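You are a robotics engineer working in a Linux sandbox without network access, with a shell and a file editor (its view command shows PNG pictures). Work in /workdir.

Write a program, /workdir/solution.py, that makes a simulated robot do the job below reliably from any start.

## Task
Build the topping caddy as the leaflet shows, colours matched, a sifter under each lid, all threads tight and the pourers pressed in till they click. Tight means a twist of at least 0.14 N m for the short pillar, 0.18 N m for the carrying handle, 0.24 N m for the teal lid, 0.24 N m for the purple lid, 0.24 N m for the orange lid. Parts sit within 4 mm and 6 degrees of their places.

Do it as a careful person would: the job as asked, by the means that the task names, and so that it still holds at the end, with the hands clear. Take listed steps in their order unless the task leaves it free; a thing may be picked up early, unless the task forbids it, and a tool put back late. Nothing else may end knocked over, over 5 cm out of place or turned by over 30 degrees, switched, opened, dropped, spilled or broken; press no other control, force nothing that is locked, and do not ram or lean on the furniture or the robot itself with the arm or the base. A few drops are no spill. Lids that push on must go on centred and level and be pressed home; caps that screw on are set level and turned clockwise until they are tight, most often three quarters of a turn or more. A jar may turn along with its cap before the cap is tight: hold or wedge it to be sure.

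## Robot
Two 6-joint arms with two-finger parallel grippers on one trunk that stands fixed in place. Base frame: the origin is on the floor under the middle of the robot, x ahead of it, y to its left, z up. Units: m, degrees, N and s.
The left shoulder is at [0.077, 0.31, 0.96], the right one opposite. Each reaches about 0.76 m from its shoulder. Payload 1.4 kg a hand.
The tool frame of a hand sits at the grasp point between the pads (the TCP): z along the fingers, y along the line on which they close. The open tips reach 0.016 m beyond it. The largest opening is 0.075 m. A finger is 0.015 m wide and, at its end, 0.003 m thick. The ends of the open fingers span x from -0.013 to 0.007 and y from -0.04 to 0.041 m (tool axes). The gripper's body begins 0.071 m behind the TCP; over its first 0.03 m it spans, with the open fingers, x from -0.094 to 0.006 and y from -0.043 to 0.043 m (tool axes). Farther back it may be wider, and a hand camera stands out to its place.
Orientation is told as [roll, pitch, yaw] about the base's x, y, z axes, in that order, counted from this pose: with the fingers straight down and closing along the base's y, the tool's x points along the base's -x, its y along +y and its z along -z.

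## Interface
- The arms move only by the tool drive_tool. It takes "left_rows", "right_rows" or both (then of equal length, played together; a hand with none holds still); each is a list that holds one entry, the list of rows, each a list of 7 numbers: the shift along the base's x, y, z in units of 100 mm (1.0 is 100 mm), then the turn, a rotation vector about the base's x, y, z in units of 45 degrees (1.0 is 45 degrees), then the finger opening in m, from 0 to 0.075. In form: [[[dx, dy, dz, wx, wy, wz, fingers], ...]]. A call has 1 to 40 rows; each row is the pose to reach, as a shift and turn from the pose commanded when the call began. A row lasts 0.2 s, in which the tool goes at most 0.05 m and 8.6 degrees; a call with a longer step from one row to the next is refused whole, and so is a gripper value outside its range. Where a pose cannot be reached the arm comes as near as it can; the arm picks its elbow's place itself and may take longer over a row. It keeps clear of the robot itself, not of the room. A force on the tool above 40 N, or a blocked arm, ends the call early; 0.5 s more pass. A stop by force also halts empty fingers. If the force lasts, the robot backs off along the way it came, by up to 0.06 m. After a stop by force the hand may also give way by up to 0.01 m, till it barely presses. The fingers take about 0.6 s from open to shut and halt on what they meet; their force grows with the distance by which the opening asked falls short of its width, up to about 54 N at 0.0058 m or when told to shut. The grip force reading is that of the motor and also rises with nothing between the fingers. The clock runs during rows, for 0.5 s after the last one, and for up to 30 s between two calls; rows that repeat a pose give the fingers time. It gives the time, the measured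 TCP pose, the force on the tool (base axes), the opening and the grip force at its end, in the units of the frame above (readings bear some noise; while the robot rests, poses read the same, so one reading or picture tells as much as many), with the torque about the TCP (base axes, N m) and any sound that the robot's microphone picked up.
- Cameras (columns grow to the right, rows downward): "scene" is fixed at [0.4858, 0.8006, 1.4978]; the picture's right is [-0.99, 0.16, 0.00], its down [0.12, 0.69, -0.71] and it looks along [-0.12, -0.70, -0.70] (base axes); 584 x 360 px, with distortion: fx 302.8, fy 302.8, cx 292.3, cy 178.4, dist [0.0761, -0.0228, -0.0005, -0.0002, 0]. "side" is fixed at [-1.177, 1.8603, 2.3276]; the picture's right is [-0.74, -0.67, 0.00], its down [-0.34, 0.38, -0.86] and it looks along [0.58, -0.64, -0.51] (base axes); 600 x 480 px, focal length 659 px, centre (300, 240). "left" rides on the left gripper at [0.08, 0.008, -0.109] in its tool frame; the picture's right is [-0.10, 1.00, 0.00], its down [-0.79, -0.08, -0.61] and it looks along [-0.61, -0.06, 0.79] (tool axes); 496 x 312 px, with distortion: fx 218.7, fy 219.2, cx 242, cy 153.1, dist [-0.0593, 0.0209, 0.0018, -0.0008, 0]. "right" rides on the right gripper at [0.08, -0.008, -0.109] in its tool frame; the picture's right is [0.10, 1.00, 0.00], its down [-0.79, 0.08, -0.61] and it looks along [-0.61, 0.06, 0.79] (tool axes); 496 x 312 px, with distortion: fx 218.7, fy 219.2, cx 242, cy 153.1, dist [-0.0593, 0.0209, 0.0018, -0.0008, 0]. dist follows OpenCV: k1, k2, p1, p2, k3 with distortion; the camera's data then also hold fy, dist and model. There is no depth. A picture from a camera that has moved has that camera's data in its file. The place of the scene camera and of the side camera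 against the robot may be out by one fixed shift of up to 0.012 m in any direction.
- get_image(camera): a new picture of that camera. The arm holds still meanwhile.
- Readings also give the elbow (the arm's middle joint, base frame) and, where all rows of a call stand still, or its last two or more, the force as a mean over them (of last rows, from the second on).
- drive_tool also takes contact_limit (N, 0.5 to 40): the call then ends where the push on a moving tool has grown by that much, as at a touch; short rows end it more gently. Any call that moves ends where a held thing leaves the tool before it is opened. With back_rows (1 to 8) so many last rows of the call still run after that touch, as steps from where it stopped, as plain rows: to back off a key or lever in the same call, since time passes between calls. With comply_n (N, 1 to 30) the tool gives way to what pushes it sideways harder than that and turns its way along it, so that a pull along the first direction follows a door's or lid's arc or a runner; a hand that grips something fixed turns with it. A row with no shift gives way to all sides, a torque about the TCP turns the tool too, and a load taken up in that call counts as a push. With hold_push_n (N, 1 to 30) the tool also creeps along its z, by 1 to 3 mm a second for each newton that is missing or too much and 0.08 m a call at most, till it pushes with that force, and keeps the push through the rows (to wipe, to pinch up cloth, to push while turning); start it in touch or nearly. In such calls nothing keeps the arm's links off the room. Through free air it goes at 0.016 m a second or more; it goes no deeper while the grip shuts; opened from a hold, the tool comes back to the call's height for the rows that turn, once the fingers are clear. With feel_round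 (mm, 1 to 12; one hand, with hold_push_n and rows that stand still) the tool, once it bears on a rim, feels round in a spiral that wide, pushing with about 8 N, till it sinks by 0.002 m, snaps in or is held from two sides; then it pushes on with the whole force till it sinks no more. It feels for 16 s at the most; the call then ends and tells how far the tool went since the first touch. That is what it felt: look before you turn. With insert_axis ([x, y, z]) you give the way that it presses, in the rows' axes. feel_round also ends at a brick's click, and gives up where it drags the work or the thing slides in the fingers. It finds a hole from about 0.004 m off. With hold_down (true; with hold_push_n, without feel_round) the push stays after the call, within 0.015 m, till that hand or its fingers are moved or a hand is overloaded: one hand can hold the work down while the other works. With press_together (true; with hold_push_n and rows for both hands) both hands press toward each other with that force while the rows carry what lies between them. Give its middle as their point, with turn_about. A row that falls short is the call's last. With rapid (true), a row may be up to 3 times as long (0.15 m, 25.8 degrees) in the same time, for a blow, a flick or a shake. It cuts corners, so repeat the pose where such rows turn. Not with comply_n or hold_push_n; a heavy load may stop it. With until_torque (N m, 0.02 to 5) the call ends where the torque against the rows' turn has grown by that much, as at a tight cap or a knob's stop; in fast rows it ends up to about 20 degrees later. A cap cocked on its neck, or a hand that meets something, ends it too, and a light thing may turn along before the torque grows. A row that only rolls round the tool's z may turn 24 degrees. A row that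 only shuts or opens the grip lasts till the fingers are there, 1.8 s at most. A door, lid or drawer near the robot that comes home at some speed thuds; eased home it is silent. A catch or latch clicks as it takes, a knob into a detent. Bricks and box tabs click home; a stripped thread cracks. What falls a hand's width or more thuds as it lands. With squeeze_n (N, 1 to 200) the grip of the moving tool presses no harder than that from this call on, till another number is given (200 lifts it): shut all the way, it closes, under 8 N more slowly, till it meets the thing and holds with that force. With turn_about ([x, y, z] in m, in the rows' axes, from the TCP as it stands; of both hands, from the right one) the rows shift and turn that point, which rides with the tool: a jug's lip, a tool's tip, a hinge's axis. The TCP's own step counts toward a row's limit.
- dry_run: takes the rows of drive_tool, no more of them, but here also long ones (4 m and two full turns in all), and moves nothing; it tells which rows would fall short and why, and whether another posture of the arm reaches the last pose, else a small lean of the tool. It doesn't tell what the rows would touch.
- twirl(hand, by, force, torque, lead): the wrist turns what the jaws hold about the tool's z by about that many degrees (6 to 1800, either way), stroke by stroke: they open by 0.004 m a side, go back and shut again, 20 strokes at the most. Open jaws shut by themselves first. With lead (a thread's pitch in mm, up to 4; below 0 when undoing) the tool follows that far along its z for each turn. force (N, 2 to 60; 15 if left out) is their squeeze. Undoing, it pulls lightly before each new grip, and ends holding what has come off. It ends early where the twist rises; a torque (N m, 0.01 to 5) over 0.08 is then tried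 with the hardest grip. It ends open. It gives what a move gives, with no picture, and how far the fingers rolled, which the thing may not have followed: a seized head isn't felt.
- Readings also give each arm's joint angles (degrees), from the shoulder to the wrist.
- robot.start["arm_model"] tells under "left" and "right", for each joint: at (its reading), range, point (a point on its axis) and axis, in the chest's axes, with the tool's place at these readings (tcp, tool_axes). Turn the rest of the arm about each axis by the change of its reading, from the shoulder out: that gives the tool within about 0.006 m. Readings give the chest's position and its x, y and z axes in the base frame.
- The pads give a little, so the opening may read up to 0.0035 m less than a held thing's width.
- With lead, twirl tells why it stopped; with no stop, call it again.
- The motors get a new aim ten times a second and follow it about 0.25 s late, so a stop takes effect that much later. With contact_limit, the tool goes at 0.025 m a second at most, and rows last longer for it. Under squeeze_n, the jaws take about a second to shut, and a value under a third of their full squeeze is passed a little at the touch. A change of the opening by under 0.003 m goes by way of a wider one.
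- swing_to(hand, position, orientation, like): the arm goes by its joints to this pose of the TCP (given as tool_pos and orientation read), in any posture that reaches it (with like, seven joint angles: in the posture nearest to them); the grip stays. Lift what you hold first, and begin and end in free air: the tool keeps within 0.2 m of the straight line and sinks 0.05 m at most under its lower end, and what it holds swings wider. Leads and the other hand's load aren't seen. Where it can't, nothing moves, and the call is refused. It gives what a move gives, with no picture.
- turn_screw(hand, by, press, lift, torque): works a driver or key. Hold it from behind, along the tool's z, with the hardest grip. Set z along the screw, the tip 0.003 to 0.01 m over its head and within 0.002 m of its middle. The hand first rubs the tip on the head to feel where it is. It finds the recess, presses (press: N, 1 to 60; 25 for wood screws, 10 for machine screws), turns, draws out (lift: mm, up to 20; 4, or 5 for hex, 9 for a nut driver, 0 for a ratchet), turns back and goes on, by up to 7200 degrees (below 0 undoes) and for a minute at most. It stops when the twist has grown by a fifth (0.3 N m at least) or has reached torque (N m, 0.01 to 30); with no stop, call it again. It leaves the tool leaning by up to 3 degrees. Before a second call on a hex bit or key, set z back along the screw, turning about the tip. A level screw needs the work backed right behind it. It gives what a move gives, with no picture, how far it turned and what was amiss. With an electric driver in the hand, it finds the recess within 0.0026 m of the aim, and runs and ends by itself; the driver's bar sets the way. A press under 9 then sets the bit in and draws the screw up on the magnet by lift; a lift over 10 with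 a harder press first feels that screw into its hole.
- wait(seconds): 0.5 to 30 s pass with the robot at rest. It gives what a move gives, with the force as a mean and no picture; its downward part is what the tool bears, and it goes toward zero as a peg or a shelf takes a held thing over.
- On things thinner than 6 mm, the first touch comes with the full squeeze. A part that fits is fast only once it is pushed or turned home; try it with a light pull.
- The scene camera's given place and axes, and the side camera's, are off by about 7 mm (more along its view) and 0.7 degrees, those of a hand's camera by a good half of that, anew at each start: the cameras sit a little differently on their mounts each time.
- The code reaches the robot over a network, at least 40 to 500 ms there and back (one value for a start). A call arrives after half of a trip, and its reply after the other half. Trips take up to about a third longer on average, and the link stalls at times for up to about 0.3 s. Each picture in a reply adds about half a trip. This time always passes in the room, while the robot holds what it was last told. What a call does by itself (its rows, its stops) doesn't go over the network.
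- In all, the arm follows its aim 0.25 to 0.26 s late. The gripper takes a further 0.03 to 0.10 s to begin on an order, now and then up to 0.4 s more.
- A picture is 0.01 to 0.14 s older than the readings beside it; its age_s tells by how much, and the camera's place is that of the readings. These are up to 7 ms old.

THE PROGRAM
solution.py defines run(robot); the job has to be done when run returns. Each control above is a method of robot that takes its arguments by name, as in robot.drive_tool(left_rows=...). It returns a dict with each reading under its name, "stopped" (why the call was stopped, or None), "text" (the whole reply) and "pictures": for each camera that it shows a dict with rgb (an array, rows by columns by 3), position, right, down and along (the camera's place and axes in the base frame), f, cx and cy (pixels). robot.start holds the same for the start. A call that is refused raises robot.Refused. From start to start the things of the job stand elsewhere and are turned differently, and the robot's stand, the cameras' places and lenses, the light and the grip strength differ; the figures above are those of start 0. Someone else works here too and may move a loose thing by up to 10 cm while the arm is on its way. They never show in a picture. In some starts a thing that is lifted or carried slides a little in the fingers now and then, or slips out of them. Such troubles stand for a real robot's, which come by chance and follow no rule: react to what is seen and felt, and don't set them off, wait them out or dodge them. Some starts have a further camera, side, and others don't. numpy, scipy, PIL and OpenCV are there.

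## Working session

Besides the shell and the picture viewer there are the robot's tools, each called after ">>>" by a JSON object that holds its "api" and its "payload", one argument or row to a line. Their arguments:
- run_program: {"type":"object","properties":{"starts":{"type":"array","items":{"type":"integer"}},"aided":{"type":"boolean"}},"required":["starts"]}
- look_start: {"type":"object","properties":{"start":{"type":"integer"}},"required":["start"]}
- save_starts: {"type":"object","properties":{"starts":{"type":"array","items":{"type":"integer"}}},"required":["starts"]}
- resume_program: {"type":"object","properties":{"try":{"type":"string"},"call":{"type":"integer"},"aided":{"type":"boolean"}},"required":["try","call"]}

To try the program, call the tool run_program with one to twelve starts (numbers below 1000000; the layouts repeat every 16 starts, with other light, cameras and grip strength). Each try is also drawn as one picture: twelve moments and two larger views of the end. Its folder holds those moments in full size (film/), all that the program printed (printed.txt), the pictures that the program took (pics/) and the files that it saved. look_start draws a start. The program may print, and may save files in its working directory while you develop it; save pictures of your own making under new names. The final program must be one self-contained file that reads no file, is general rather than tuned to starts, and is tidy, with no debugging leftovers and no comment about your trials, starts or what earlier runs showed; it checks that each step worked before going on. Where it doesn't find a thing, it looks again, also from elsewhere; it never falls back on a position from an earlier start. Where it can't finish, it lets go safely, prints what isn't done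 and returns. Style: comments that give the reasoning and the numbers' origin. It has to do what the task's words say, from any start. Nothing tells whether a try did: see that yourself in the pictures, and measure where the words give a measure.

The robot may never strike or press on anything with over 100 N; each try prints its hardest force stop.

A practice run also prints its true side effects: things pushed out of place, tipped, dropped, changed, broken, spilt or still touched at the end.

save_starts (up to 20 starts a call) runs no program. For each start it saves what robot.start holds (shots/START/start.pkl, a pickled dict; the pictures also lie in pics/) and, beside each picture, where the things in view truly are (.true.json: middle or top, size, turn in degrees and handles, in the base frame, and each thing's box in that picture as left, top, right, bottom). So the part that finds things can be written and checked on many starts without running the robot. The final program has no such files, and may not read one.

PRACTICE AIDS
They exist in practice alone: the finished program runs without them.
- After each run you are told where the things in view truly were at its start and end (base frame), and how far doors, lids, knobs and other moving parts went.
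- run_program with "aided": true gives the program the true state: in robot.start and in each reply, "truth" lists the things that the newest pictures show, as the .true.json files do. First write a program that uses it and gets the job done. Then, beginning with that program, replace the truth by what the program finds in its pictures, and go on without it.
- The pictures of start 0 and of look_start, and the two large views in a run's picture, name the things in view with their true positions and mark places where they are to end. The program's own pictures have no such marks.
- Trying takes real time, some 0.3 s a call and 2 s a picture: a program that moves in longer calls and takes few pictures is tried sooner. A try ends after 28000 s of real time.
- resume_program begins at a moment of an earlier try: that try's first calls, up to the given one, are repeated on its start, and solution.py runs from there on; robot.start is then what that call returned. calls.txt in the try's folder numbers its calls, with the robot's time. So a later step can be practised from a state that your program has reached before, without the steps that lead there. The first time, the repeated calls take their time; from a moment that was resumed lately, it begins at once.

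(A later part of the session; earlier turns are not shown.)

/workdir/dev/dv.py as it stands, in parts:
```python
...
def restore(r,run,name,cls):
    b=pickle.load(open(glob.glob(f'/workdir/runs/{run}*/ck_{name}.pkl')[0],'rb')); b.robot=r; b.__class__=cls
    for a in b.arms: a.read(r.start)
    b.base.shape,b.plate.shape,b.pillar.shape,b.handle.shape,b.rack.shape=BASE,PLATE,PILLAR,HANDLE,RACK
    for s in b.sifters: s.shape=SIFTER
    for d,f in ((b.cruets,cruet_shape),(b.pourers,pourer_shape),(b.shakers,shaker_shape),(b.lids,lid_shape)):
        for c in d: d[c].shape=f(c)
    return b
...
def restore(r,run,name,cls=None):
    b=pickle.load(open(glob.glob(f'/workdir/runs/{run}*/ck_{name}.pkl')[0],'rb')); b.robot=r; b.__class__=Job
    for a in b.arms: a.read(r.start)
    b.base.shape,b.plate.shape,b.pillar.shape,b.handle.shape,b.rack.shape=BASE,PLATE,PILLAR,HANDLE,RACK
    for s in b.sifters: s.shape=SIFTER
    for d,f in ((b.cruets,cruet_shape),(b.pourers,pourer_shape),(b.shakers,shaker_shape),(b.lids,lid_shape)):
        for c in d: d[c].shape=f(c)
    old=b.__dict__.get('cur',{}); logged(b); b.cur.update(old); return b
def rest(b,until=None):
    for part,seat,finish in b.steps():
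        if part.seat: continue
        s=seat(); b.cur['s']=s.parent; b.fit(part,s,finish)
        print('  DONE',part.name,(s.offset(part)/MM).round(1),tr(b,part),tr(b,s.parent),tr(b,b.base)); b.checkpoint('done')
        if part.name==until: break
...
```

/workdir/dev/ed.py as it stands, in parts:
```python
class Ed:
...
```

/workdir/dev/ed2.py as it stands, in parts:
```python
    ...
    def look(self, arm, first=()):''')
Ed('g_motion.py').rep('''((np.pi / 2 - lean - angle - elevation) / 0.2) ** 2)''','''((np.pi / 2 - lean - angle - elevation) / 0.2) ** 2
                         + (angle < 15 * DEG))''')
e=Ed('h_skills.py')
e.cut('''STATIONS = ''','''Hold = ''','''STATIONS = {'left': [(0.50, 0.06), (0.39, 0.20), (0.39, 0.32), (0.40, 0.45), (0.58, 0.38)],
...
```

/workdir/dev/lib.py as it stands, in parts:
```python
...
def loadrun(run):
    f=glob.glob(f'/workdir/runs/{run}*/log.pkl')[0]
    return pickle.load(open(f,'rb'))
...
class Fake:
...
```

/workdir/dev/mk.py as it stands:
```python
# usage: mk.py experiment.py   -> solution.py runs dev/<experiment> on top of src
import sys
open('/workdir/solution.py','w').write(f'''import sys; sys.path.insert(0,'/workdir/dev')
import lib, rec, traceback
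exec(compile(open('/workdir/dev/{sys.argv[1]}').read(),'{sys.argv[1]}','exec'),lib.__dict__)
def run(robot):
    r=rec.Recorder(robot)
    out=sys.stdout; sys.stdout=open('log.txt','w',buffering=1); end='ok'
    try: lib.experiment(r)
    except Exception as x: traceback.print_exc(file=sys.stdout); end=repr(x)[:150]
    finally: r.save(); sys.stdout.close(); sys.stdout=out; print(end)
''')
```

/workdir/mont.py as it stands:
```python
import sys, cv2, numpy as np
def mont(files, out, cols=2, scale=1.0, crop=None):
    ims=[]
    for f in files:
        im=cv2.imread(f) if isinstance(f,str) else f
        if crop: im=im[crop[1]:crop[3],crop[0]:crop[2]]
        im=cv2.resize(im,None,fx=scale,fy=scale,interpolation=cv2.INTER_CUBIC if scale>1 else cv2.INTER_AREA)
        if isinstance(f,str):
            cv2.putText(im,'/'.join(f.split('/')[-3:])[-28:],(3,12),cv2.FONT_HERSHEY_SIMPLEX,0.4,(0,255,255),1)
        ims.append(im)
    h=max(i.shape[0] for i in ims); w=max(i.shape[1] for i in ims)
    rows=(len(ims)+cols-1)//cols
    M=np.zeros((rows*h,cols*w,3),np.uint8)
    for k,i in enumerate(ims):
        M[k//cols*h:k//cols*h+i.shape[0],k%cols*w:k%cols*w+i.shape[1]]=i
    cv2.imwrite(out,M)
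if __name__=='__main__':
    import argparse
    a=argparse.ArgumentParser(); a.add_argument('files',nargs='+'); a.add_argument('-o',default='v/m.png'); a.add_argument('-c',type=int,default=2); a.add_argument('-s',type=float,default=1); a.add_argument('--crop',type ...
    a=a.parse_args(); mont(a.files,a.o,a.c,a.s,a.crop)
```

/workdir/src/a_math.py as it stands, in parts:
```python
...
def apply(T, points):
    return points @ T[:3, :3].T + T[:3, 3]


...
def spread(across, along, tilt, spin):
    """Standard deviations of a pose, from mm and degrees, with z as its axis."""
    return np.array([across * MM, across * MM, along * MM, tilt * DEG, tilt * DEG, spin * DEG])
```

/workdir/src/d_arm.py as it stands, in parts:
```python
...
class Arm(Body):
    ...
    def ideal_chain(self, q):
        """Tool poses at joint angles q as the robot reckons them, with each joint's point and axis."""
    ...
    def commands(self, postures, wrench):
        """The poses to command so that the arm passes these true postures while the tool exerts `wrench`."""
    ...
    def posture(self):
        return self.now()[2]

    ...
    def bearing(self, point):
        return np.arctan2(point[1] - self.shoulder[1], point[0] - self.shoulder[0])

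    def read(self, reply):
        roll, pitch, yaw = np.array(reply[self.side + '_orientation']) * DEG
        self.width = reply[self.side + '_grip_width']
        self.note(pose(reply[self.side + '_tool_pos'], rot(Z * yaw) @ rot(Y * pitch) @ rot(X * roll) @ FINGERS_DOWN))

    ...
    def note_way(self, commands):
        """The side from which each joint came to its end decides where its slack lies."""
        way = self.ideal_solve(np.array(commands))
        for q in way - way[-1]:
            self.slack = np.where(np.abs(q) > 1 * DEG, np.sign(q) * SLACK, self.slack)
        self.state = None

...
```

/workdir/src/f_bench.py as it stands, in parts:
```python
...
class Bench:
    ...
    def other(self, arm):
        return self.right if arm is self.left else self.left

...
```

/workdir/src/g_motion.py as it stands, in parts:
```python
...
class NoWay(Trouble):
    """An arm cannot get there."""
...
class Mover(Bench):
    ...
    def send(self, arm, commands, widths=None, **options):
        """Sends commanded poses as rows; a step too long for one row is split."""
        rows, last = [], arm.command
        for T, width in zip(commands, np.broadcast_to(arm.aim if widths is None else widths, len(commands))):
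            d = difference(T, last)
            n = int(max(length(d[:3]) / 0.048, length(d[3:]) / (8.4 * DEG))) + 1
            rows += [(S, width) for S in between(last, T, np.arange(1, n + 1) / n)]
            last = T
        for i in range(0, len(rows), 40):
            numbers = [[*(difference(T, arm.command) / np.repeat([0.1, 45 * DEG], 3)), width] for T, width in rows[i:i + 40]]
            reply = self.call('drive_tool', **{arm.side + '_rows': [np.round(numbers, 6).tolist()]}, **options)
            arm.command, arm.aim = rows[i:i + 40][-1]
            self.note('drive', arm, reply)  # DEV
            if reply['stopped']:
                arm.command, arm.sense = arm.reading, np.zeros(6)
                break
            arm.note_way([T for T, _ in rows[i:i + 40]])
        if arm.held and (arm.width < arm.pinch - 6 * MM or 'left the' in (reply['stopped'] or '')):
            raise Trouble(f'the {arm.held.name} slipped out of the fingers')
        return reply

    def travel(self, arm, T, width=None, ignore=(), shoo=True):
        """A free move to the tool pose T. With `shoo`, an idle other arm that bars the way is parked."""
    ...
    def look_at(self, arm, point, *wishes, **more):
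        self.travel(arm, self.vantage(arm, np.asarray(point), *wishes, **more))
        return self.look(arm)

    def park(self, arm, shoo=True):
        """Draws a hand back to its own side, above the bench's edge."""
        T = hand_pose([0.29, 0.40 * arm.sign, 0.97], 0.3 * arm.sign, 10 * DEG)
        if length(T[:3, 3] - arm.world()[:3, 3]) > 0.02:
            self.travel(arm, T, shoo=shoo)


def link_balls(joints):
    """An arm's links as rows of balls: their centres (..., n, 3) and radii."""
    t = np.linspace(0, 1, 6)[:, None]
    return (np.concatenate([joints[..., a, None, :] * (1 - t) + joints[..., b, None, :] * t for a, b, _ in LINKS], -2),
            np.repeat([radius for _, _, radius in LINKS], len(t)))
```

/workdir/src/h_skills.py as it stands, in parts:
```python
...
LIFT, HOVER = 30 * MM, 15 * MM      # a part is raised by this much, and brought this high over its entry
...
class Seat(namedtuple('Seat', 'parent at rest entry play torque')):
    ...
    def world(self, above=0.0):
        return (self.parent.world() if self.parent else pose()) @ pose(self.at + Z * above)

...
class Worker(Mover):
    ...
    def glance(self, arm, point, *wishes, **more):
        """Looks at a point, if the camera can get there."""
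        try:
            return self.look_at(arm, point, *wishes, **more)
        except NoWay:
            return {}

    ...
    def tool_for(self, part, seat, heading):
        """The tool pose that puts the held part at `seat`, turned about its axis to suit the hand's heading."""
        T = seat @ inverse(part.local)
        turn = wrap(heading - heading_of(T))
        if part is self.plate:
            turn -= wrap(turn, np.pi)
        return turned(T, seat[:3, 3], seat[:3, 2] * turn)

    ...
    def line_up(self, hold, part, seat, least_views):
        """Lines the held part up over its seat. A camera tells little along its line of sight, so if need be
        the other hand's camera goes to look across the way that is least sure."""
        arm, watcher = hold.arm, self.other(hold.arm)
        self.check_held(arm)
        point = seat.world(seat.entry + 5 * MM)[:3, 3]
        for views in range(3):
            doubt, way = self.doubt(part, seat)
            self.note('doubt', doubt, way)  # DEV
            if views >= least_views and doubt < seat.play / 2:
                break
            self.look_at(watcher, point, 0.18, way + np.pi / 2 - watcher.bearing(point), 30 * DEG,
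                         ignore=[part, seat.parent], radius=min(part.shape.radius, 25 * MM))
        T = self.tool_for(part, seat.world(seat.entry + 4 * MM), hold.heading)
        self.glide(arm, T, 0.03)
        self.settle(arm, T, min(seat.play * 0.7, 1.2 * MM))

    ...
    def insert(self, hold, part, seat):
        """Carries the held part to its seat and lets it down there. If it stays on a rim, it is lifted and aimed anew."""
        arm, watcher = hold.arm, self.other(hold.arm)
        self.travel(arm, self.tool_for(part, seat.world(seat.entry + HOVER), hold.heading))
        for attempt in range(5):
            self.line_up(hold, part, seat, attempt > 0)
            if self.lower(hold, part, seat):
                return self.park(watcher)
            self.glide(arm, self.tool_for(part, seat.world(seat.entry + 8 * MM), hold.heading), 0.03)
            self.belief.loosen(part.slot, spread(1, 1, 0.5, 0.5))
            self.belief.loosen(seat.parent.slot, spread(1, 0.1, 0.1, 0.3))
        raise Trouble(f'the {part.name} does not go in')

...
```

```bash
cd /workdir; cat src/i_job.py; cat dev/virt.py dev/v2.py dev/lib.py
```

```text
# ----------------------------------------------------------------------- job

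# Where the base is drawn to (x, y, turn). There both arms reach every pocket, with room to turn the lids.
WORK_PLACE = np.array([0.43, -0.03, -103 * DEG])
SLIDE = 3.0             # N that it takes to slide the base while the hand bears half of its 5 N weight
LID_PUSH = np.array([4.0, 9.0])     # N along the fingers and down: then a shaker stays put while its thread runs
LID_RUN = 680 * DEG     # how far a lid turns before it is snug
FOOT_GRIP = Grip(16 * MM, 6 * MM, 45.4 * MM)    # so low on a shaker, one hand leaves the other room at the lid
# Headings of the hand at the lid, counted from that of the hand at the foot, between which they stay 10 mm apart.
FACING = np.array([212, 148]) * DEG
Meeting = namedtuple('Meeting', 'foot heading lean')


def seat_mm(parent, at, rest, entry, play, torque=0.0):
    return Seat(parent, np.array(at) * MM, rest * MM, entry * MM, play * MM, torque)


class Job(Worker):
    """The leaflet's steps, in its order."""

    def pocket(self, colour):
        """A jar is aimed midway between its pocket and the plate's hole over it."""
        pocket = np.r_[POCKETS[colour], POCKET_FLOOR] * MM
        holes = apply(self.plate.local, np.c_[HOLES, np.zeros(len(HOLES))])[:, :2]
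        hole = holes[np.linalg.norm(holes - pocket[:2], axis=1).argmin()]
        return seat_mm(self.base, np.r_[(pocket[:2] + hole) / 2, pocket[2]] / MM, 0, 43, 3)

    def steps(self):
        """Each step as (part, what gives its seat, what is done once it lies there). Heights are in mm, from
        the parts' models; the twists are those that the task asks for."""
        def on(*seat):
            return lambda: seat_mm(*seat)

        # The middle jar of a row goes in first, while there is room on both sides of it.
        oils, spices = ('red', 'green', 'yellow'), ('purple', 'orange', 'teal')
        yield self.pillar, on(self.base, (0, 0, 24.3), 4, 10, 1.2, 0.14), self.screw_pillar
        yield self.plate, on(self.base, (0, 0, 50.3), 0, 31, 1.6), None
        yield self.handle, on(self.plate, (0, 0, 22), 4, 9, 1.2, 0.18), self.screw_handle
        for c in oils:
            yield self.cruets[c], lambda c=c: self.pocket(c), None
        for c in oils:
            yield self.pourers[c], on(self.cruets[c], (0, 0, 120.6), 9, 14, 2), self.press
        for c in spices:
            yield self.shakers[c], lambda c=c: self.pocket(c), None
        for c, sifter in zip(spices, self.sifters):
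            yield sifter, on(self.shakers[c], (0, 0, 79.4), 0, 8, 1.6), None
        for c in spices:
            yield self.lids[c], on(self.shakers[c], (0, 0, 80), 3.5, 18, 1.6, 0.24), self.close_shaker

    def base_gaps(self, places):
        """For places (x, y, turn) of the base, how far it would be from all else."""
        others = np.vstack([apply(p.world(), p.shape.skin) for p in self.things() if p.bottom() is not self.base])
        others = np.unique(np.round(others[:, :2] / (4 * MM)), axis=0) * 4 * MM @ [1, 1j]
        gaps = []
        for x, y, turn in places:
            local = (others - complex(x, y)) * np.exp(-1j * turn)
            gaps.append(np.hypot(*np.maximum(np.abs([local.real, local.imag]) - BOARD[0, :, None] * MM, 0)).min())
        return np.array(gaps)

    def way_to_work(self):
        """Poses over which the base slides, clear of all else, to a place near WORK_PLACE."""
        now = np.r_[self.base.world()[:2, 3], WORK_PLACE[2] + wrap(yaw_of(self.base.world()) - WORK_PLACE[2])]
        step = np.array([10 * MM, 10 * MM, 4 * DEG])
        low, high = np.minimum(now, WORK_PLACE) - step * [3, 4, 5], np.maximum(now, WORK_PLACE) + step * [3, 4, 9]
        places = np.array([now, *product(*map(np.arange, low, high, step))])
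        gaps = self.base_gaps(places)
        free = gaps >= min(gaps[0], 7 * MM)
        places, gaps = places[free], gaps[free]
        a, b = KDTree(places / step).query_pairs(1.8, output_type='ndarray').T
        cost = np.linalg.norm((places[a] - places[b]) / step, axis=1) * (1 + (20 * MM / (np.minimum(gaps[a], gaps[b]) + MM)) ** 2)
        far, before = dijkstra(csr_matrix((cost, (a, b)), (len(places),) * 2), directed=False, indices=0, return_predecessors=True)
        miss = (((places - WORK_PLACE) / [25 * MM, 35 * MM, 12 * DEG]) ** 2).sum(1)
        path = [np.argmin(miss + (np.maximum(22 * MM - gaps, 0) / (9 * MM)) ** 2 + 0.005 * far)]
        while path[0]:
            path.insert(0, before[path[0]])
        way = []
        while len(path) > 1:        # each leg goes straight as far as that is about as safe
            leg = next(n for n in range(len(path) - 1, 0, -1) if n == 1 or self.base_gaps(
                np.linspace(places[path[0]], places[path[n]], n + 1)).min() > min(gaps[path[:n + 1]].min() - 2 * MM, 14 * MM))
            path = path[leg:]
            way.append(upright(np.r_[places[path[0], :2], TABLE], places[path[0], 2]))
        return way

    def slide(self, hold, goal):
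        """Slides the base by its pillar, checking by sight how far it has come."""
        arm = hold.arm
        turn = wrap(yaw_of(goal) - yaw_of(self.base.world()))
        feet = apply(self.base.world(), self.pillar.seat.at), apply(goal, self.pillar.seat.at)
        holds = [hold._replace(lean=lean, heading=arm.bearing(feet[0]) + t) for lean in LEANS[:8] for t in TURNS]
        paths = np.array([between(hold_pose(h, feet[0]), hold_pose(h, feet[1], turn), np.linspace(0, 1, 4)) for h in holds])
        score = self.comfort(arm, paths, hold.grip.width, [self.other(arm), self.base, self.pillar], None)
        hold = holds[np.argmax(score - [0.2 * abs(h.lean - hold.lean) + 0.1 * abs(wrap(h.heading - hold.heading)) for h in holds])]
        if score.max() <= 0:
            raise NoWay('the hand cannot slide the base')
        self.regrip(hold, self.pillar)
        for _ in range(4):
            base, before = self.base.world(), arm.world()
            d = difference(goal, base)
            self.note('drag', d)  # DEV
            if length(d[:2]) < 4 * MM and abs(d[5]) < 3 * DEG:
                break
            d[2:5] = 0
            # Sliding and turning share the friction, which acts about 80 mm from the middle.
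            way = unit(np.r_[d[:2], 0.08 * d[5]]) * SLIDE
            self.glide(arm, nudged(base, d) @ inverse(base) @ before, 0.04, wrench=np.r_[way[:2], 2.5, 0, 0, 0.08 * way[2]])
            self.glide(arm, arm.world(), wrench=np.zeros(6))
            moved = arm.world() @ inverse(before) @ base
            middle = apply(moved, self.pillar.seat.at + Z * hold.grip.height)
            self.base.put(None, upright(np.r_[middle[:2], TABLE], yaw_of(moved)), spread(3, 0.3, 0.2, 3))
            if not self.look(arm, [self.base]).get(self.base):
                raise Trouble('the base did not follow the hand')
        return hold._replace(heading=heading_of(arm.world()))

    def screw_pillar(self, hold, pillar, seat):
        hold = self.screw(hold, pillar, self.engage(hold, pillar, seat), self.stroke(hold, pillar))
        self.checkpoint('tight', hold)  # DEV
        return self.draw_closer(hold, pillar)

    def draw_closer(self, hold, pillar):
        for goal in self.way_to_work():
            hold = self.slide(hold, goal)
        # The slide may have eased the pillar off its stop, and then the handle would turn it with the plate.
        hold, end = self.stroke(hold, pillar)
        self.regrip(hold, pillar)
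        if not self.tighten(hold.arm, pillar, end):
            raise Trouble('the pillar came loose')
        self.belief.loosen(self.base.slot, spread(1, 0, 0, 3))
        return hold

    def screw_handle(self, hold, handle, seat):
        hold = self.screw(hold, handle, self.engage(hold, handle, seat), self.stroke(hold, handle))
        for part in (self.base, self.plate):
            self.belief.loosen(part.slot, spread(0.3, 0, 0, 2))
        return hold

    def press(self, hold, pourer, seat):
        """Presses a pourer in, harder and harder till it has snapped, and once more."""
        arm = hold.arm
        for push in (3, 6, 9, 12):
            snapped = self.snaps > self.snaps_before
            self.drive(arm, arm.solve([arm.world()] * 3), wrench=np.r_[0, 0, -push, 0, 0, 0])
            self.note('press', arm, pourer, seat, push)  # DEV
            if snapped:
                pourer.put(seat.parent, pose(seat.at), spread(0.3, 0.3, 0.5, 2))
                pourer.seat, arm.held = seat, None
                return hold
        raise Trouble(f'the {pourer.name} does not snap in')

    def run_down(self, hold, lid, end):
        """Runs a lid down its thread while the shaker stands in its pocket."""
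        arm, next_stroke, run = hold.arm, self.stroke(hold, lid), 0.0
        for _ in range(40):
            begun = heading_of(arm.world())
            if wrap(begun - end) > 8 * DEG:
                ahead = rot(Z * (begun + wrap(end - begun) / 2)) @ X
                self.wind(arm, lid.world()[:3, 3], wrap(end - begun), 35 * DEG, np.r_[LID_PUSH @ [ahead, -Z], 0, 0, 0], 2)
                self.note('stroke', arm, lid)  # DEV
                run += wrap(begun - heading_of(arm.world()))
            if run > LID_RUN:
                break
            hold, end = next_stroke
            self.regrip(hold, lid)
        return hold

    def meeting(self, hold, shaker):
        """Where the shaker can hang by its lid, as low as may be, for the other hand to take it by the foot."""
        arm, helper = hold.arm, self.other(hold.arm)
        options = [Meeting(np.array([x, y, TABLE + z]), -helper.sign * heading * DEG, lean * DEG) for z, lean, heading, x, y in product(
            (0.10, 0.13, 0.16, 0.20, 0.25), (90, 85), (90, 80, 100, 70), (0.33, 0.36, 0.39, 0.42), (-0.05, 0, 0.04, 0.08, 0.12))]
        ignore = [p for p in self.parts if p is shaker or p.parent is shaker] + [arm, helper]
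        low = [hold_pose(Hold(helper, FOOT_GRIP, m.lean, m.heading), m.foot) for m in options]
        score = self.comfort(helper, np.array([[T, shifted(T, -STANDOFF * T[:3, 2])] for T in low]), opening(FOOT_GRIP), ignore, None)
        high = [[hold_pose(hold._replace(heading=m.heading + f), m.foot + Z * 80 * MM) for f in FACING] for m in options]
        score = np.minimum(score, self.comfort(arm, np.array(high), opening(hold.grip), ignore, None))
        for p in self.things():
            if p not in ignore:
                gaps = p.shape.distance(apply(inverse(p.world()), np.array([m.foot for m in options]))) - shaker.shape.radius
                score = np.minimum(score, gaps / MARGIN)
        best = np.argmax(score - [m.foot[2] + 0.5 * abs(m.lean - np.pi / 2) for m in options])
        self.note('meeting', score[best], options[best])  # DEV
        if score[best] <= 0:
            raise Trouble(f'there is no room for both hands on the {shaker.name}')
        return options[best]

    def close_shaker(self, hold, lid, seat):
        """A shaker spins in its pocket long before its lid is tight, and there is no room there for a second hand.
        So the lid is run down in place, and the shaker is lifted out for the last twist and put back."""
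        shaker, pocket = seat.parent, seat.parent.seat
        self.parts = [p for p in self.parts if p.parent is not shaker]     # the sifter is out of sight now
        hold = self.run_down(hold, lid, self.engage(hold, lid, seat))
        lid.put(shaker, pose(seat.at), spread(0.3, 0.5, 0.3, 15))
        self.checkpoint('snug', hold)  # DEV
        return self.tighten_aloft(hold, lid)

    def tighten_aloft(self, hold, lid):
        arm, helper, shaker = hold.arm, self.other(hold.arm), lid.parent
        pocket, rise = shaker.seat, self.rise(shaker)
        comfort = self.holds_at(arm, hold.grip, lid, lid.world()[:3, 3], rise, shaker)
        i, k = np.unravel_index(np.argmax(comfort - 0.3 * np.abs(LEANS - hold.lean)[:, None]), comfort.shape)
        home = hold._replace(lean=LEANS[i], heading=arm.bearing(lid.world()[:3, 3]) + TURNS[k])
        whole = home._replace(grip=hold.grip._replace(height=hold.grip.height + lid.seat.at[2]))
        meeting = self.meeting(home, shaker)
        self.regrip(home, lid)
        self.take_over(whole, shaker)
        self.glide(arm, shifted(arm.world(), Z * rise), 0.03)
        self.check_held(arm)
        first, end = home._replace(heading=meeting.heading + FACING[0]), meeting.heading + FACING[1]
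        self.travel(arm, self.tool_for(shaker, pose(meeting.foot), first.heading))

        low = Hold(helper, FOOT_GRIP, meeting.lean, meeting.heading)
        T = hold_pose(low, shaker.world()[:3, 3])
        self.travel(helper, shifted(T, -STANDOFF * T[:3, 2]), opening(FOOT_GRIP))
        if not self.look(helper, [shaker]).get(shaker):
            raise Trouble(f'the {shaker.name} does not hang from its lid')
        T = hold_pose(low, shaker.world()[:3, 3])
        self.glide(helper, T, 0.04)
        self.settle(helper, T)
        self.grasp(low, shaker)
        self.take_over(low, shaker)
        arm.held, arm.load = None, 0.0
        self.checkpoint('both', (first, end, whole, low))  # DEV
        self.screw(first, lid, end, (first, end), 0.0)
        self.glide(arm, arm.world(), wrench=np.zeros(6))
        self.take_over(whole, shaker)
        helper.held = None
        self.open_hand(low)
        self.glide(helper, shifted(helper.world(), -STANDOFF * helper.world()[:3, 2]))
        self.look(helper, [shaker])
        self.park(helper)
        self.insert(whole, shaker, pocket)
        return whole

    def fit(self, part, seat, finish):
        score, take, give = self.plan(part, seat)
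        if not score:
            raise Trouble(f'neither arm can take the {part.name} to its place')
        self.park(self.other(take.arm))
        self.pick(take, part)
        self.snaps_before = self.snaps
        self.insert(give, part, seat)
        self.checkpoint('in', give)  # DEV
        if finish:
            give = finish(give, part, seat)
        self.leave(give, part, give.arm.held.seat if finish and give.arm.held else seat)

    def checkpoint(self, *what):  # DEV
        pass  # DEV
# virtual execution of the plan on the true layouts
from lib import *
import sys,time
def setup(n):
    s0=pickle.load(open('/workdir/shots/0/start.pkl','rb')); r=Fake(); r.start=s0; b=Job(r); truth=truth_of(n); sift=[t for t in truth if t['name']=='sifter insert']
    f=glob.glob(f'/workdir/runs/028_start{n+16}/ck_survey.pkl') or glob.glob('/workdir/runs/009_start0/ck_survey.pkl'); old=pickle.load(open(f[0],'rb'))
    off=np.array([t for t in truth if t['name']=='carrying handle'][0]['centre'])-old.handle.world()[:3,3]
    for p,o in zip(b.parts,old.parts):
        c=[t for t in truth if t['name']==TN.get(p.name,p.name)]
        t=c[0] if c else (sift.pop() if 'sifter' in p.name and sift else None)
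        if t is None: t=dict(centre=o.world()[:3,3]+off if o.world()[1,3]<0 else [.4,-.33],yaw=0)
        p.local=upright([*t['centre'][:2],p.foot],t['yaw']*DEG)
        p.known=True; p.sightings=3
    b.place_rack(); return b
if __name__=='__main__':
  for n in map(int,sys.argv[1:]):
    b=setup(n); t0=time.time(); out=[]; print(n,'lids',*[(p.world()[:2,3]*100).round().astype(int) for p in b.lids.values()],end=' ')
    for part,seat,fin in b.steps():
        seat=seat(); s,take,give=b.plan(part,seat)
        o='%s%s %.1f'%(part.name[0] if ' ' in part.name else '',part.shape.kind[:3],s)+(' %s%d'%(take.arm.side[0].upper(),take.lean/DEG) if s else ' XXX')
        part.parent,part.local,part.seat=seat.parent,pose(seat.at),seat
        if part is b.pillar:
            W=b.way_to_work(); T=W[-1]; o+=str(len(W)); b.base.local=T; o+=' (%.2f %.2f %.0f)'%(*T[:2,3],yaw_of(T)/DEG); s=.1
        if part.shape.kind=='lid' and s:
            try:
                h,e=b.stroke(give,part); o+=' s%d/%d'%(h.lean/DEG,(h.heading-e)/DEG); M=[]
                b.note=lambda w,*a: w=='meeting' and M.append(' M%.1f %s %d %d'%(a[0],(a[1].foot*100).round().astype(int),a[1].heading/DEG,a[1].lean/DEG))
                b.meeting(h,seat.parent); o+=M[0]
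            except Trouble as x: o+=str(x)
            s=.1
        if s<.65: out.append(o)
    print(' | '.join(out),flush=True)
from virt import *
for n in range(13):
    b=setup(n); b.pillar.parent=b.base; b.pillar.local=pose(Z*.024); t=time.time(); W=b.way_to_work()
    print(n,'%.1fs'%(time.time()-t),*['(%.2f %.2f %.0f g%.0f)'%(*T[:2,3],yaw_of(T)/DEG,b.base_gaps([[*T[:2,3],yaw_of(T)]])[0]/MM) for T in [b.base.world()]+W])
import glob,sys,pickle
for _f in sorted(glob.glob('/workdir/src/*.py')): exec(compile(open(_f).read(),_f,'exec'))
np.set_printoptions(suppress=True,linewidth=220,precision=3)
def overlay(pic,items,scale=2,crop=None,flip=True):
    im=cv2.resize(pic['rgb'][...,::-1],None,fx=scale,fy=scale,interpolation=cv2.INTER_CUBIC)
    for uv,col in items:
        for q in uv:
            if np.abs(q).max()<2000: cv2.circle(im,tuple((((q+.5)*scale-.5)*16).astype(int).tolist()),16,col,-1,cv2.LINE_AA,4)
    if crop: im=im[crop[1]*scale:crop[3]*scale,crop[0]*scale:crop[2]*scale]
    return cv2.rotate(im,cv2.ROTATE_180) if flip else im
sys.path.insert(0,'/workdir')
from mont import mont
def truth_of(start):
    import json
    out=[]
    for f in sorted(glob.glob(f'/workdir/shots/{start%16}/pics/*.true.json')):
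        for t in json.load(open(f))['things']:
            if not any(t['name']==o['name'] and np.allclose(t['centre'],o['centre'],atol=.003) for o in out): out.append(t)
    return out
TN={'base':'caddy base','plate':'guard plate','pillar':'short pillar','handle':'carrying handle'}
def compare(p,truth):
    n=TN.get(p.name,'sifter insert' if 'sifter' in p.name else p.name)
    c=[t for t in truth if t['name']==n]
    if not c: return None
    t=min(c,key=lambda t:length(np.array(t['centre'])-p.middle()))
    return (p.middle()-t['centre'])*1e3,t
def drawall(b,view,pic,scale=2,crop=None):
    items=[]
    for p in b.things():
        if p is b.rack: continue
        o=view.outline(p.shape.edges,p.world(),[s for k,g in b.screens(view.camera.parent).items() if k is not p for s in g])
        items.append((o[0],(0,255,0)))
    return overlay(pic,items,scale,crop)
def loadrun(run):
    f=glob.glob(f'/workdir/runs/{run}*/log.pkl')[0]
    return pickle.load(open(f,'rb'))
def alltruth(st,log):
    out=[]
    for r in [st]+[x[2] for x in log]:
        for t in r.get('truth') or []:
            if not any(t['name']==o['name'] and np.allclose(t['centre'],o['centre'],atol=.003) for o in out): out.append(t)
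    return out
class Fake:
    def get_image(s,camera): return s.next
def relook(run,note):
    st,log=loadrun(run); r=Fake(); r.start=st; b=Bench(r); b.note=lambda *a:note(b,*a)
    for i,(n,k,rep) in enumerate(log):
        if 'left_tool_pos' in rep:
            for a in b.arms: a.read(rep)
        if n=='get_image':
            r.next=rep; b.i=i; b.pic=rep['pictures'][k['camera']]; b.look(b.left if k['camera']=='left' else b.right)
    return b,alltruth(st,log)
exec(compile(open('/workdir/dev/dv.py').read(),'dv.py','exec'))
```

```bash
cd /workdir/dev; cat > q1.py <<'E'
from lib import *
st,log=loadrun('029_start32'); r=Fake(); r.start=st; b=Job(r)
def seg(a):
    T=a.reading; return apply(T,np.array([[-0.0,0,0],[-0.02,0,-0.035],[-0.044,0,-0.07],[-0.044,0,-0.11]]))
for i,(n,k,rep) in enumerate(log):
    if 'left_tool_pos' not in rep: continue
    for a in b.arms: a.read(rep)
    if 'approached' in rep['text'] or i>266 and n=='get_image':
        out=[]
        for a in b.arms:
            o=b.other(a); balls=link_balls(o.ideal_chain(o.joints)[1])[0]
            out.append((np.linalg.norm(seg(a)[:,None]-balls,axis=2).min(1)*1e3).round())
        print(i+1,n,'BLOCK' if 'approached' in rep['text'] else '',*out)
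E
python3 q1.py | head -40; cat x3.py; cat ../runs/032*/log.txt | head -40
```

```text
281 drive_tool BLOCK [158. 151. 152. 177.] [290. 265. 244. 229.]
282 drive_tool BLOCK [158. 151. 152. 177.] [290. 265. 244. 229.]
293 drive_tool BLOCK [161. 153. 154. 178.] [290. 265. 245. 230.]
294 drive_tool BLOCK [160. 152. 153. 178.] [290. 265. 245. 230.]
306 drive_tool BLOCK [162. 155. 156. 180.] [289. 265. 245. 231.]
318 drive_tool BLOCK [161. 155. 157. 181.] [293. 269. 248. 234.]
330 drive_tool BLOCK [156. 151. 156. 182.] [297. 272. 250. 236.]
332 drive_tool BLOCK [157. 153. 158. 184.] [299. 274. 253. 238.]
333 drive_tool BLOCK [158. 154. 158. 185.] [298. 274. 253. 238.]
def experiment(r):
    import re
    b=Job(r)
    for p in b.parts: p.known=True; p.local=pose([3,3,.74])
    R,L=b.right,b.left; foot=np.array([.40,-.02,.90]); data=[]
    b.park(L); b.park(R)
    def rows(arm,Ts,w): return [[[*(difference(T,arm.command)/np.repeat([.1,45*DEG],3)),w] for T in Ts]]
    def probe(Ls,back,label):
        t=r.dry_run(left_rows=rows(L,Ls,.05))['text']; k=re.search(r'row (\d+): the arm would meet',t); TR=R.reading
        print('  ',label,end=' ')
        if k: k=int(k.group(1))-1; print('first short %.0f mm before the goal, gap'%(back[k]/MM),handgap(TR,R.width,Ls[k],.05)); data.append((TR,R.width,Ls[k],Ls[max(k-1,0)],k))
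        else: print(t[:20],t[-110:].replace('\n','|'))
    for lean,rel in ((45,180),(45,150),(70,180),(70,150),(70,110)):
        b.travel(R,hold_pose(Hold(R,GRIPS['lid'][0],lean*DEG,(-85+rel)*DEG),foot+Z*.08),.052); print(lean,rel)
        f=R.reading[:3,3]+.006*R.reading[:3,2]-Z*.094
        for hL,lL,dz in ((-85,87,0),(-85,87,-.02),(-85,87,-.04),(-60,87,0),(-85,45,.08)):
            TL=hold_pose(Hold(L,FOOT_GRIP,lL*DEG,hL*DEG),f+Z*dz); back=np.r_[.09,np.arange(.08,-.07,-.004)]
            probe([shifted(TL,-d*TL[:3,2]) for d in back],back,(hL,lL,dz))
    pickle.dump(data,open('probe.pkl','wb'))
45 180
   (-85, 87, 0) every row is in reac every row is in reach
   (-85, 87, -0.02) every row is in reac every row is in reach
   (-85, 87, -0.04) every row is in reac every row is in reach
   (-60, 87, 0) every row is in reac every row is in reach
   (-85, 45, 0.08) first short -52 mm before the goal, gap -25(8,9)
45 150
   (-85, 87, 0) every row is in reac every row is in reach
   (-85, 87, -0.02) every row is in reac every row is in reach
   (-85, 87, -0.04) every row is in reac every row is in reach
   (-60, 87, 0) every row is in reac every row is in reach
   (-85, 45, 0.08) first short -36 mm before the goal, gap -25(8,9)
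70 180
   (-85, 87, 0) every row is in reac every row is in reach
   (-85, 87, -0.02) every row is in reac every row is in reach
   (-85, 87, -0.04) every row is in reac every row is in reach
   (-60, 87, 0) every row is in reac every row is in reach
   (-85, 45, 0.08) every row is in reac every row is in reach
70 150
   (-85, 87, 0) every row is in reac every row is in reach
   (-85, 87, -0.02) every row is in reac every row is in reach
   (-85, 87, -0.04) every row is in reac every row is in reach
   (-60, 87, 0) every row is in reac every row is in reach
   (-85, 45, 0.08) every row is in reac every row is in reach
70 110
   (-85, 87, 0) every row is in reac every row is in reach
   (-85, 87, -0.02) every row is in reac every row is in reach
   (-85, 87, -0.04) every row is in reac every row is in reach
   (-60, 87, 0) every row is in reac every row is in reach
   (-85, 45, 0.08) every row is in reac every row is in reach
```

```bash
cd /workdir/dev; cat > ed5.py <<'E'
from ed import Ed
g=Ed('g_motion.py')
g.rep("""            arm.note_way([T for T, _ in rows[i:i + 40]])
""","""            if 'approached as far as the arm can' in reply['text']:      # the robot kept clear of itself
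                arm.command = arm.commands(arm.posture()[None], np.zeros(6))[0]
                raise NoWay(f'the {arm.side} arm fell short of its aim')
            arm.note_way([T for T, _ in rows[i:i + 40]])
""")
h=Ed('h_skills.py')
h.rep("""            self.look_at(watcher, point, 0.18, way + np.pi / 2 - watcher.bearing(point), 30 * DEG,
                         ignore=[part, seat.parent], radius=min(part.shape.radius, 25 * MM))
""","""            self.glance(watcher, point, 0.18, way + np.pi / 2 - watcher.bearing(point), 30 * DEG,
                        ignore=[part, seat.parent], radius=min(part.shape.radius, 25 * MM))
        self.park(watcher)      # the robot would not let the holding wrist sink close by it
""")
h.rep("""        arm, watcher = hold.arm, self.other(hold.arm)
        self.travel(arm, self.tool_for(part, seat.world(seat.entry + HOVER), hold.heading))""","""        arm = hold.arm
        self.travel(arm, self.tool_for(part, seat.world(seat.entry + HOVER), hold.heading))""")
h.rep("return self.park(watcher)","return")
j=Ed('i_job.py')
j.rep("spread(3, 0.3, 0.2, 3))","spread(4, 0.3, 0.2, 8))")
E
PYTHONPATH=. python3 ed5.py; cat > x3.py <<'E'
def experiment(r):
    b=restore(r,'029_start32','red_cruet_done'); rest(b)
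E
python3 mk.py x3.py
```

```text
(no output)
```

>>> {"api": "resume_program", "payload": {
  "try": "029_start32",
  "call": 266,
  "aided": true
}}

```text
start 32: the program ran to its end; ended at 1615 s after 382 calls; force stops 0; side effects: cd lid2 is still touched; picture: runs/033_start32/film.png
truly, at the start (base frame, m): caddy base middle [0.478, 0.062, 0.757], turned -89.0 degrees; guard plate middle [0.589, 0.401, 0.751], turned -92.0 degrees; green cruet middle [0.737, -0.113, 0.807], turned -141.0 degrees; red cruet middle [0.732, -0.255, 0.807], turned -139.0 degrees; yellow cruet middle [0.621, -0.153, 0.807], turned -144.0 degrees; teal shaker middle [0.45, 0.37, 0.784], turned -66.0 degrees; sifter insert middle [0.342, 0.268, 0.749], turned -85.0 degrees; purple shaker middle [0.449, 0.497, 0.784], turned -83.0 degrees; sifter insert middle [0.349, 0.351, 0.749], turned -70.0 degrees; orange shaker middle [0.423, 0.251, 0.784], turned -62.0 degrees; sifter insert middle [0.371, 0.483, 0.749], turned -46.0 degrees; short pillar middle [0.449, -0.102, 0.768], turned -113.0 degrees; carrying handle middle [0.535, -0.32, 0.813], turned -90.0 degrees; green pourer middle [0.535, -0.26, 0.776], turned -90.0 degrees; red pourer middle [0.535, -0.14, 0.776], turned -90.0 degrees; yellow pourer middle [0.535, -0.2, 0.776], turned -90.0 degrees
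truly, at the end (base frame, m): caddy base middle [0.429, -0.006, 0.757], turned -106.0 degrees; guard plate middle [0.43, -0.007, 0.801], turned -106.0 degrees; green cruet middle [0.499, 0.054, 0.819], turned -157.0 degrees; red cruet middle [0.479, -0.02, 0.819], turned -34.0 degrees; yellow cruet middle [0.457, -0.096, 0.819], turned -132.0 degrees; teal shaker middle [0.402, 0.083, 0.796], turned -26.0 degrees; sifter insert middle [0.402, 0.083, 0.841], turned -112.0 degrees; purple shaker middle [0.381, 0.009, 0.796], turned 11.0 degrees; sifter insert middle [0.38, 0.008, 0.841], turned -44.0 degrees; orange shaker middle [0.359, -0.066, 0.796], turned -5.0 degrees; sifter insert middle [0.36, -0.066, 0.841], turned 173.0 degrees; short pillar middle [0.429, -0.006, 0.793], turned -107.0 degrees; carrying handle middle [0.429, -0.006, 0.879], turned -27.0 degrees; green pourer middle [0.499, 0.054, 0.903], turned -57.0 degrees; red pourer middle [0.479, -0.02, 0.903], turned -82.0 degrees; yellow pourer middle [0.457, -0.096, 0.903], turned -75.0 degrees
Trouble('there is no room for both hands on the orange shaker')
```

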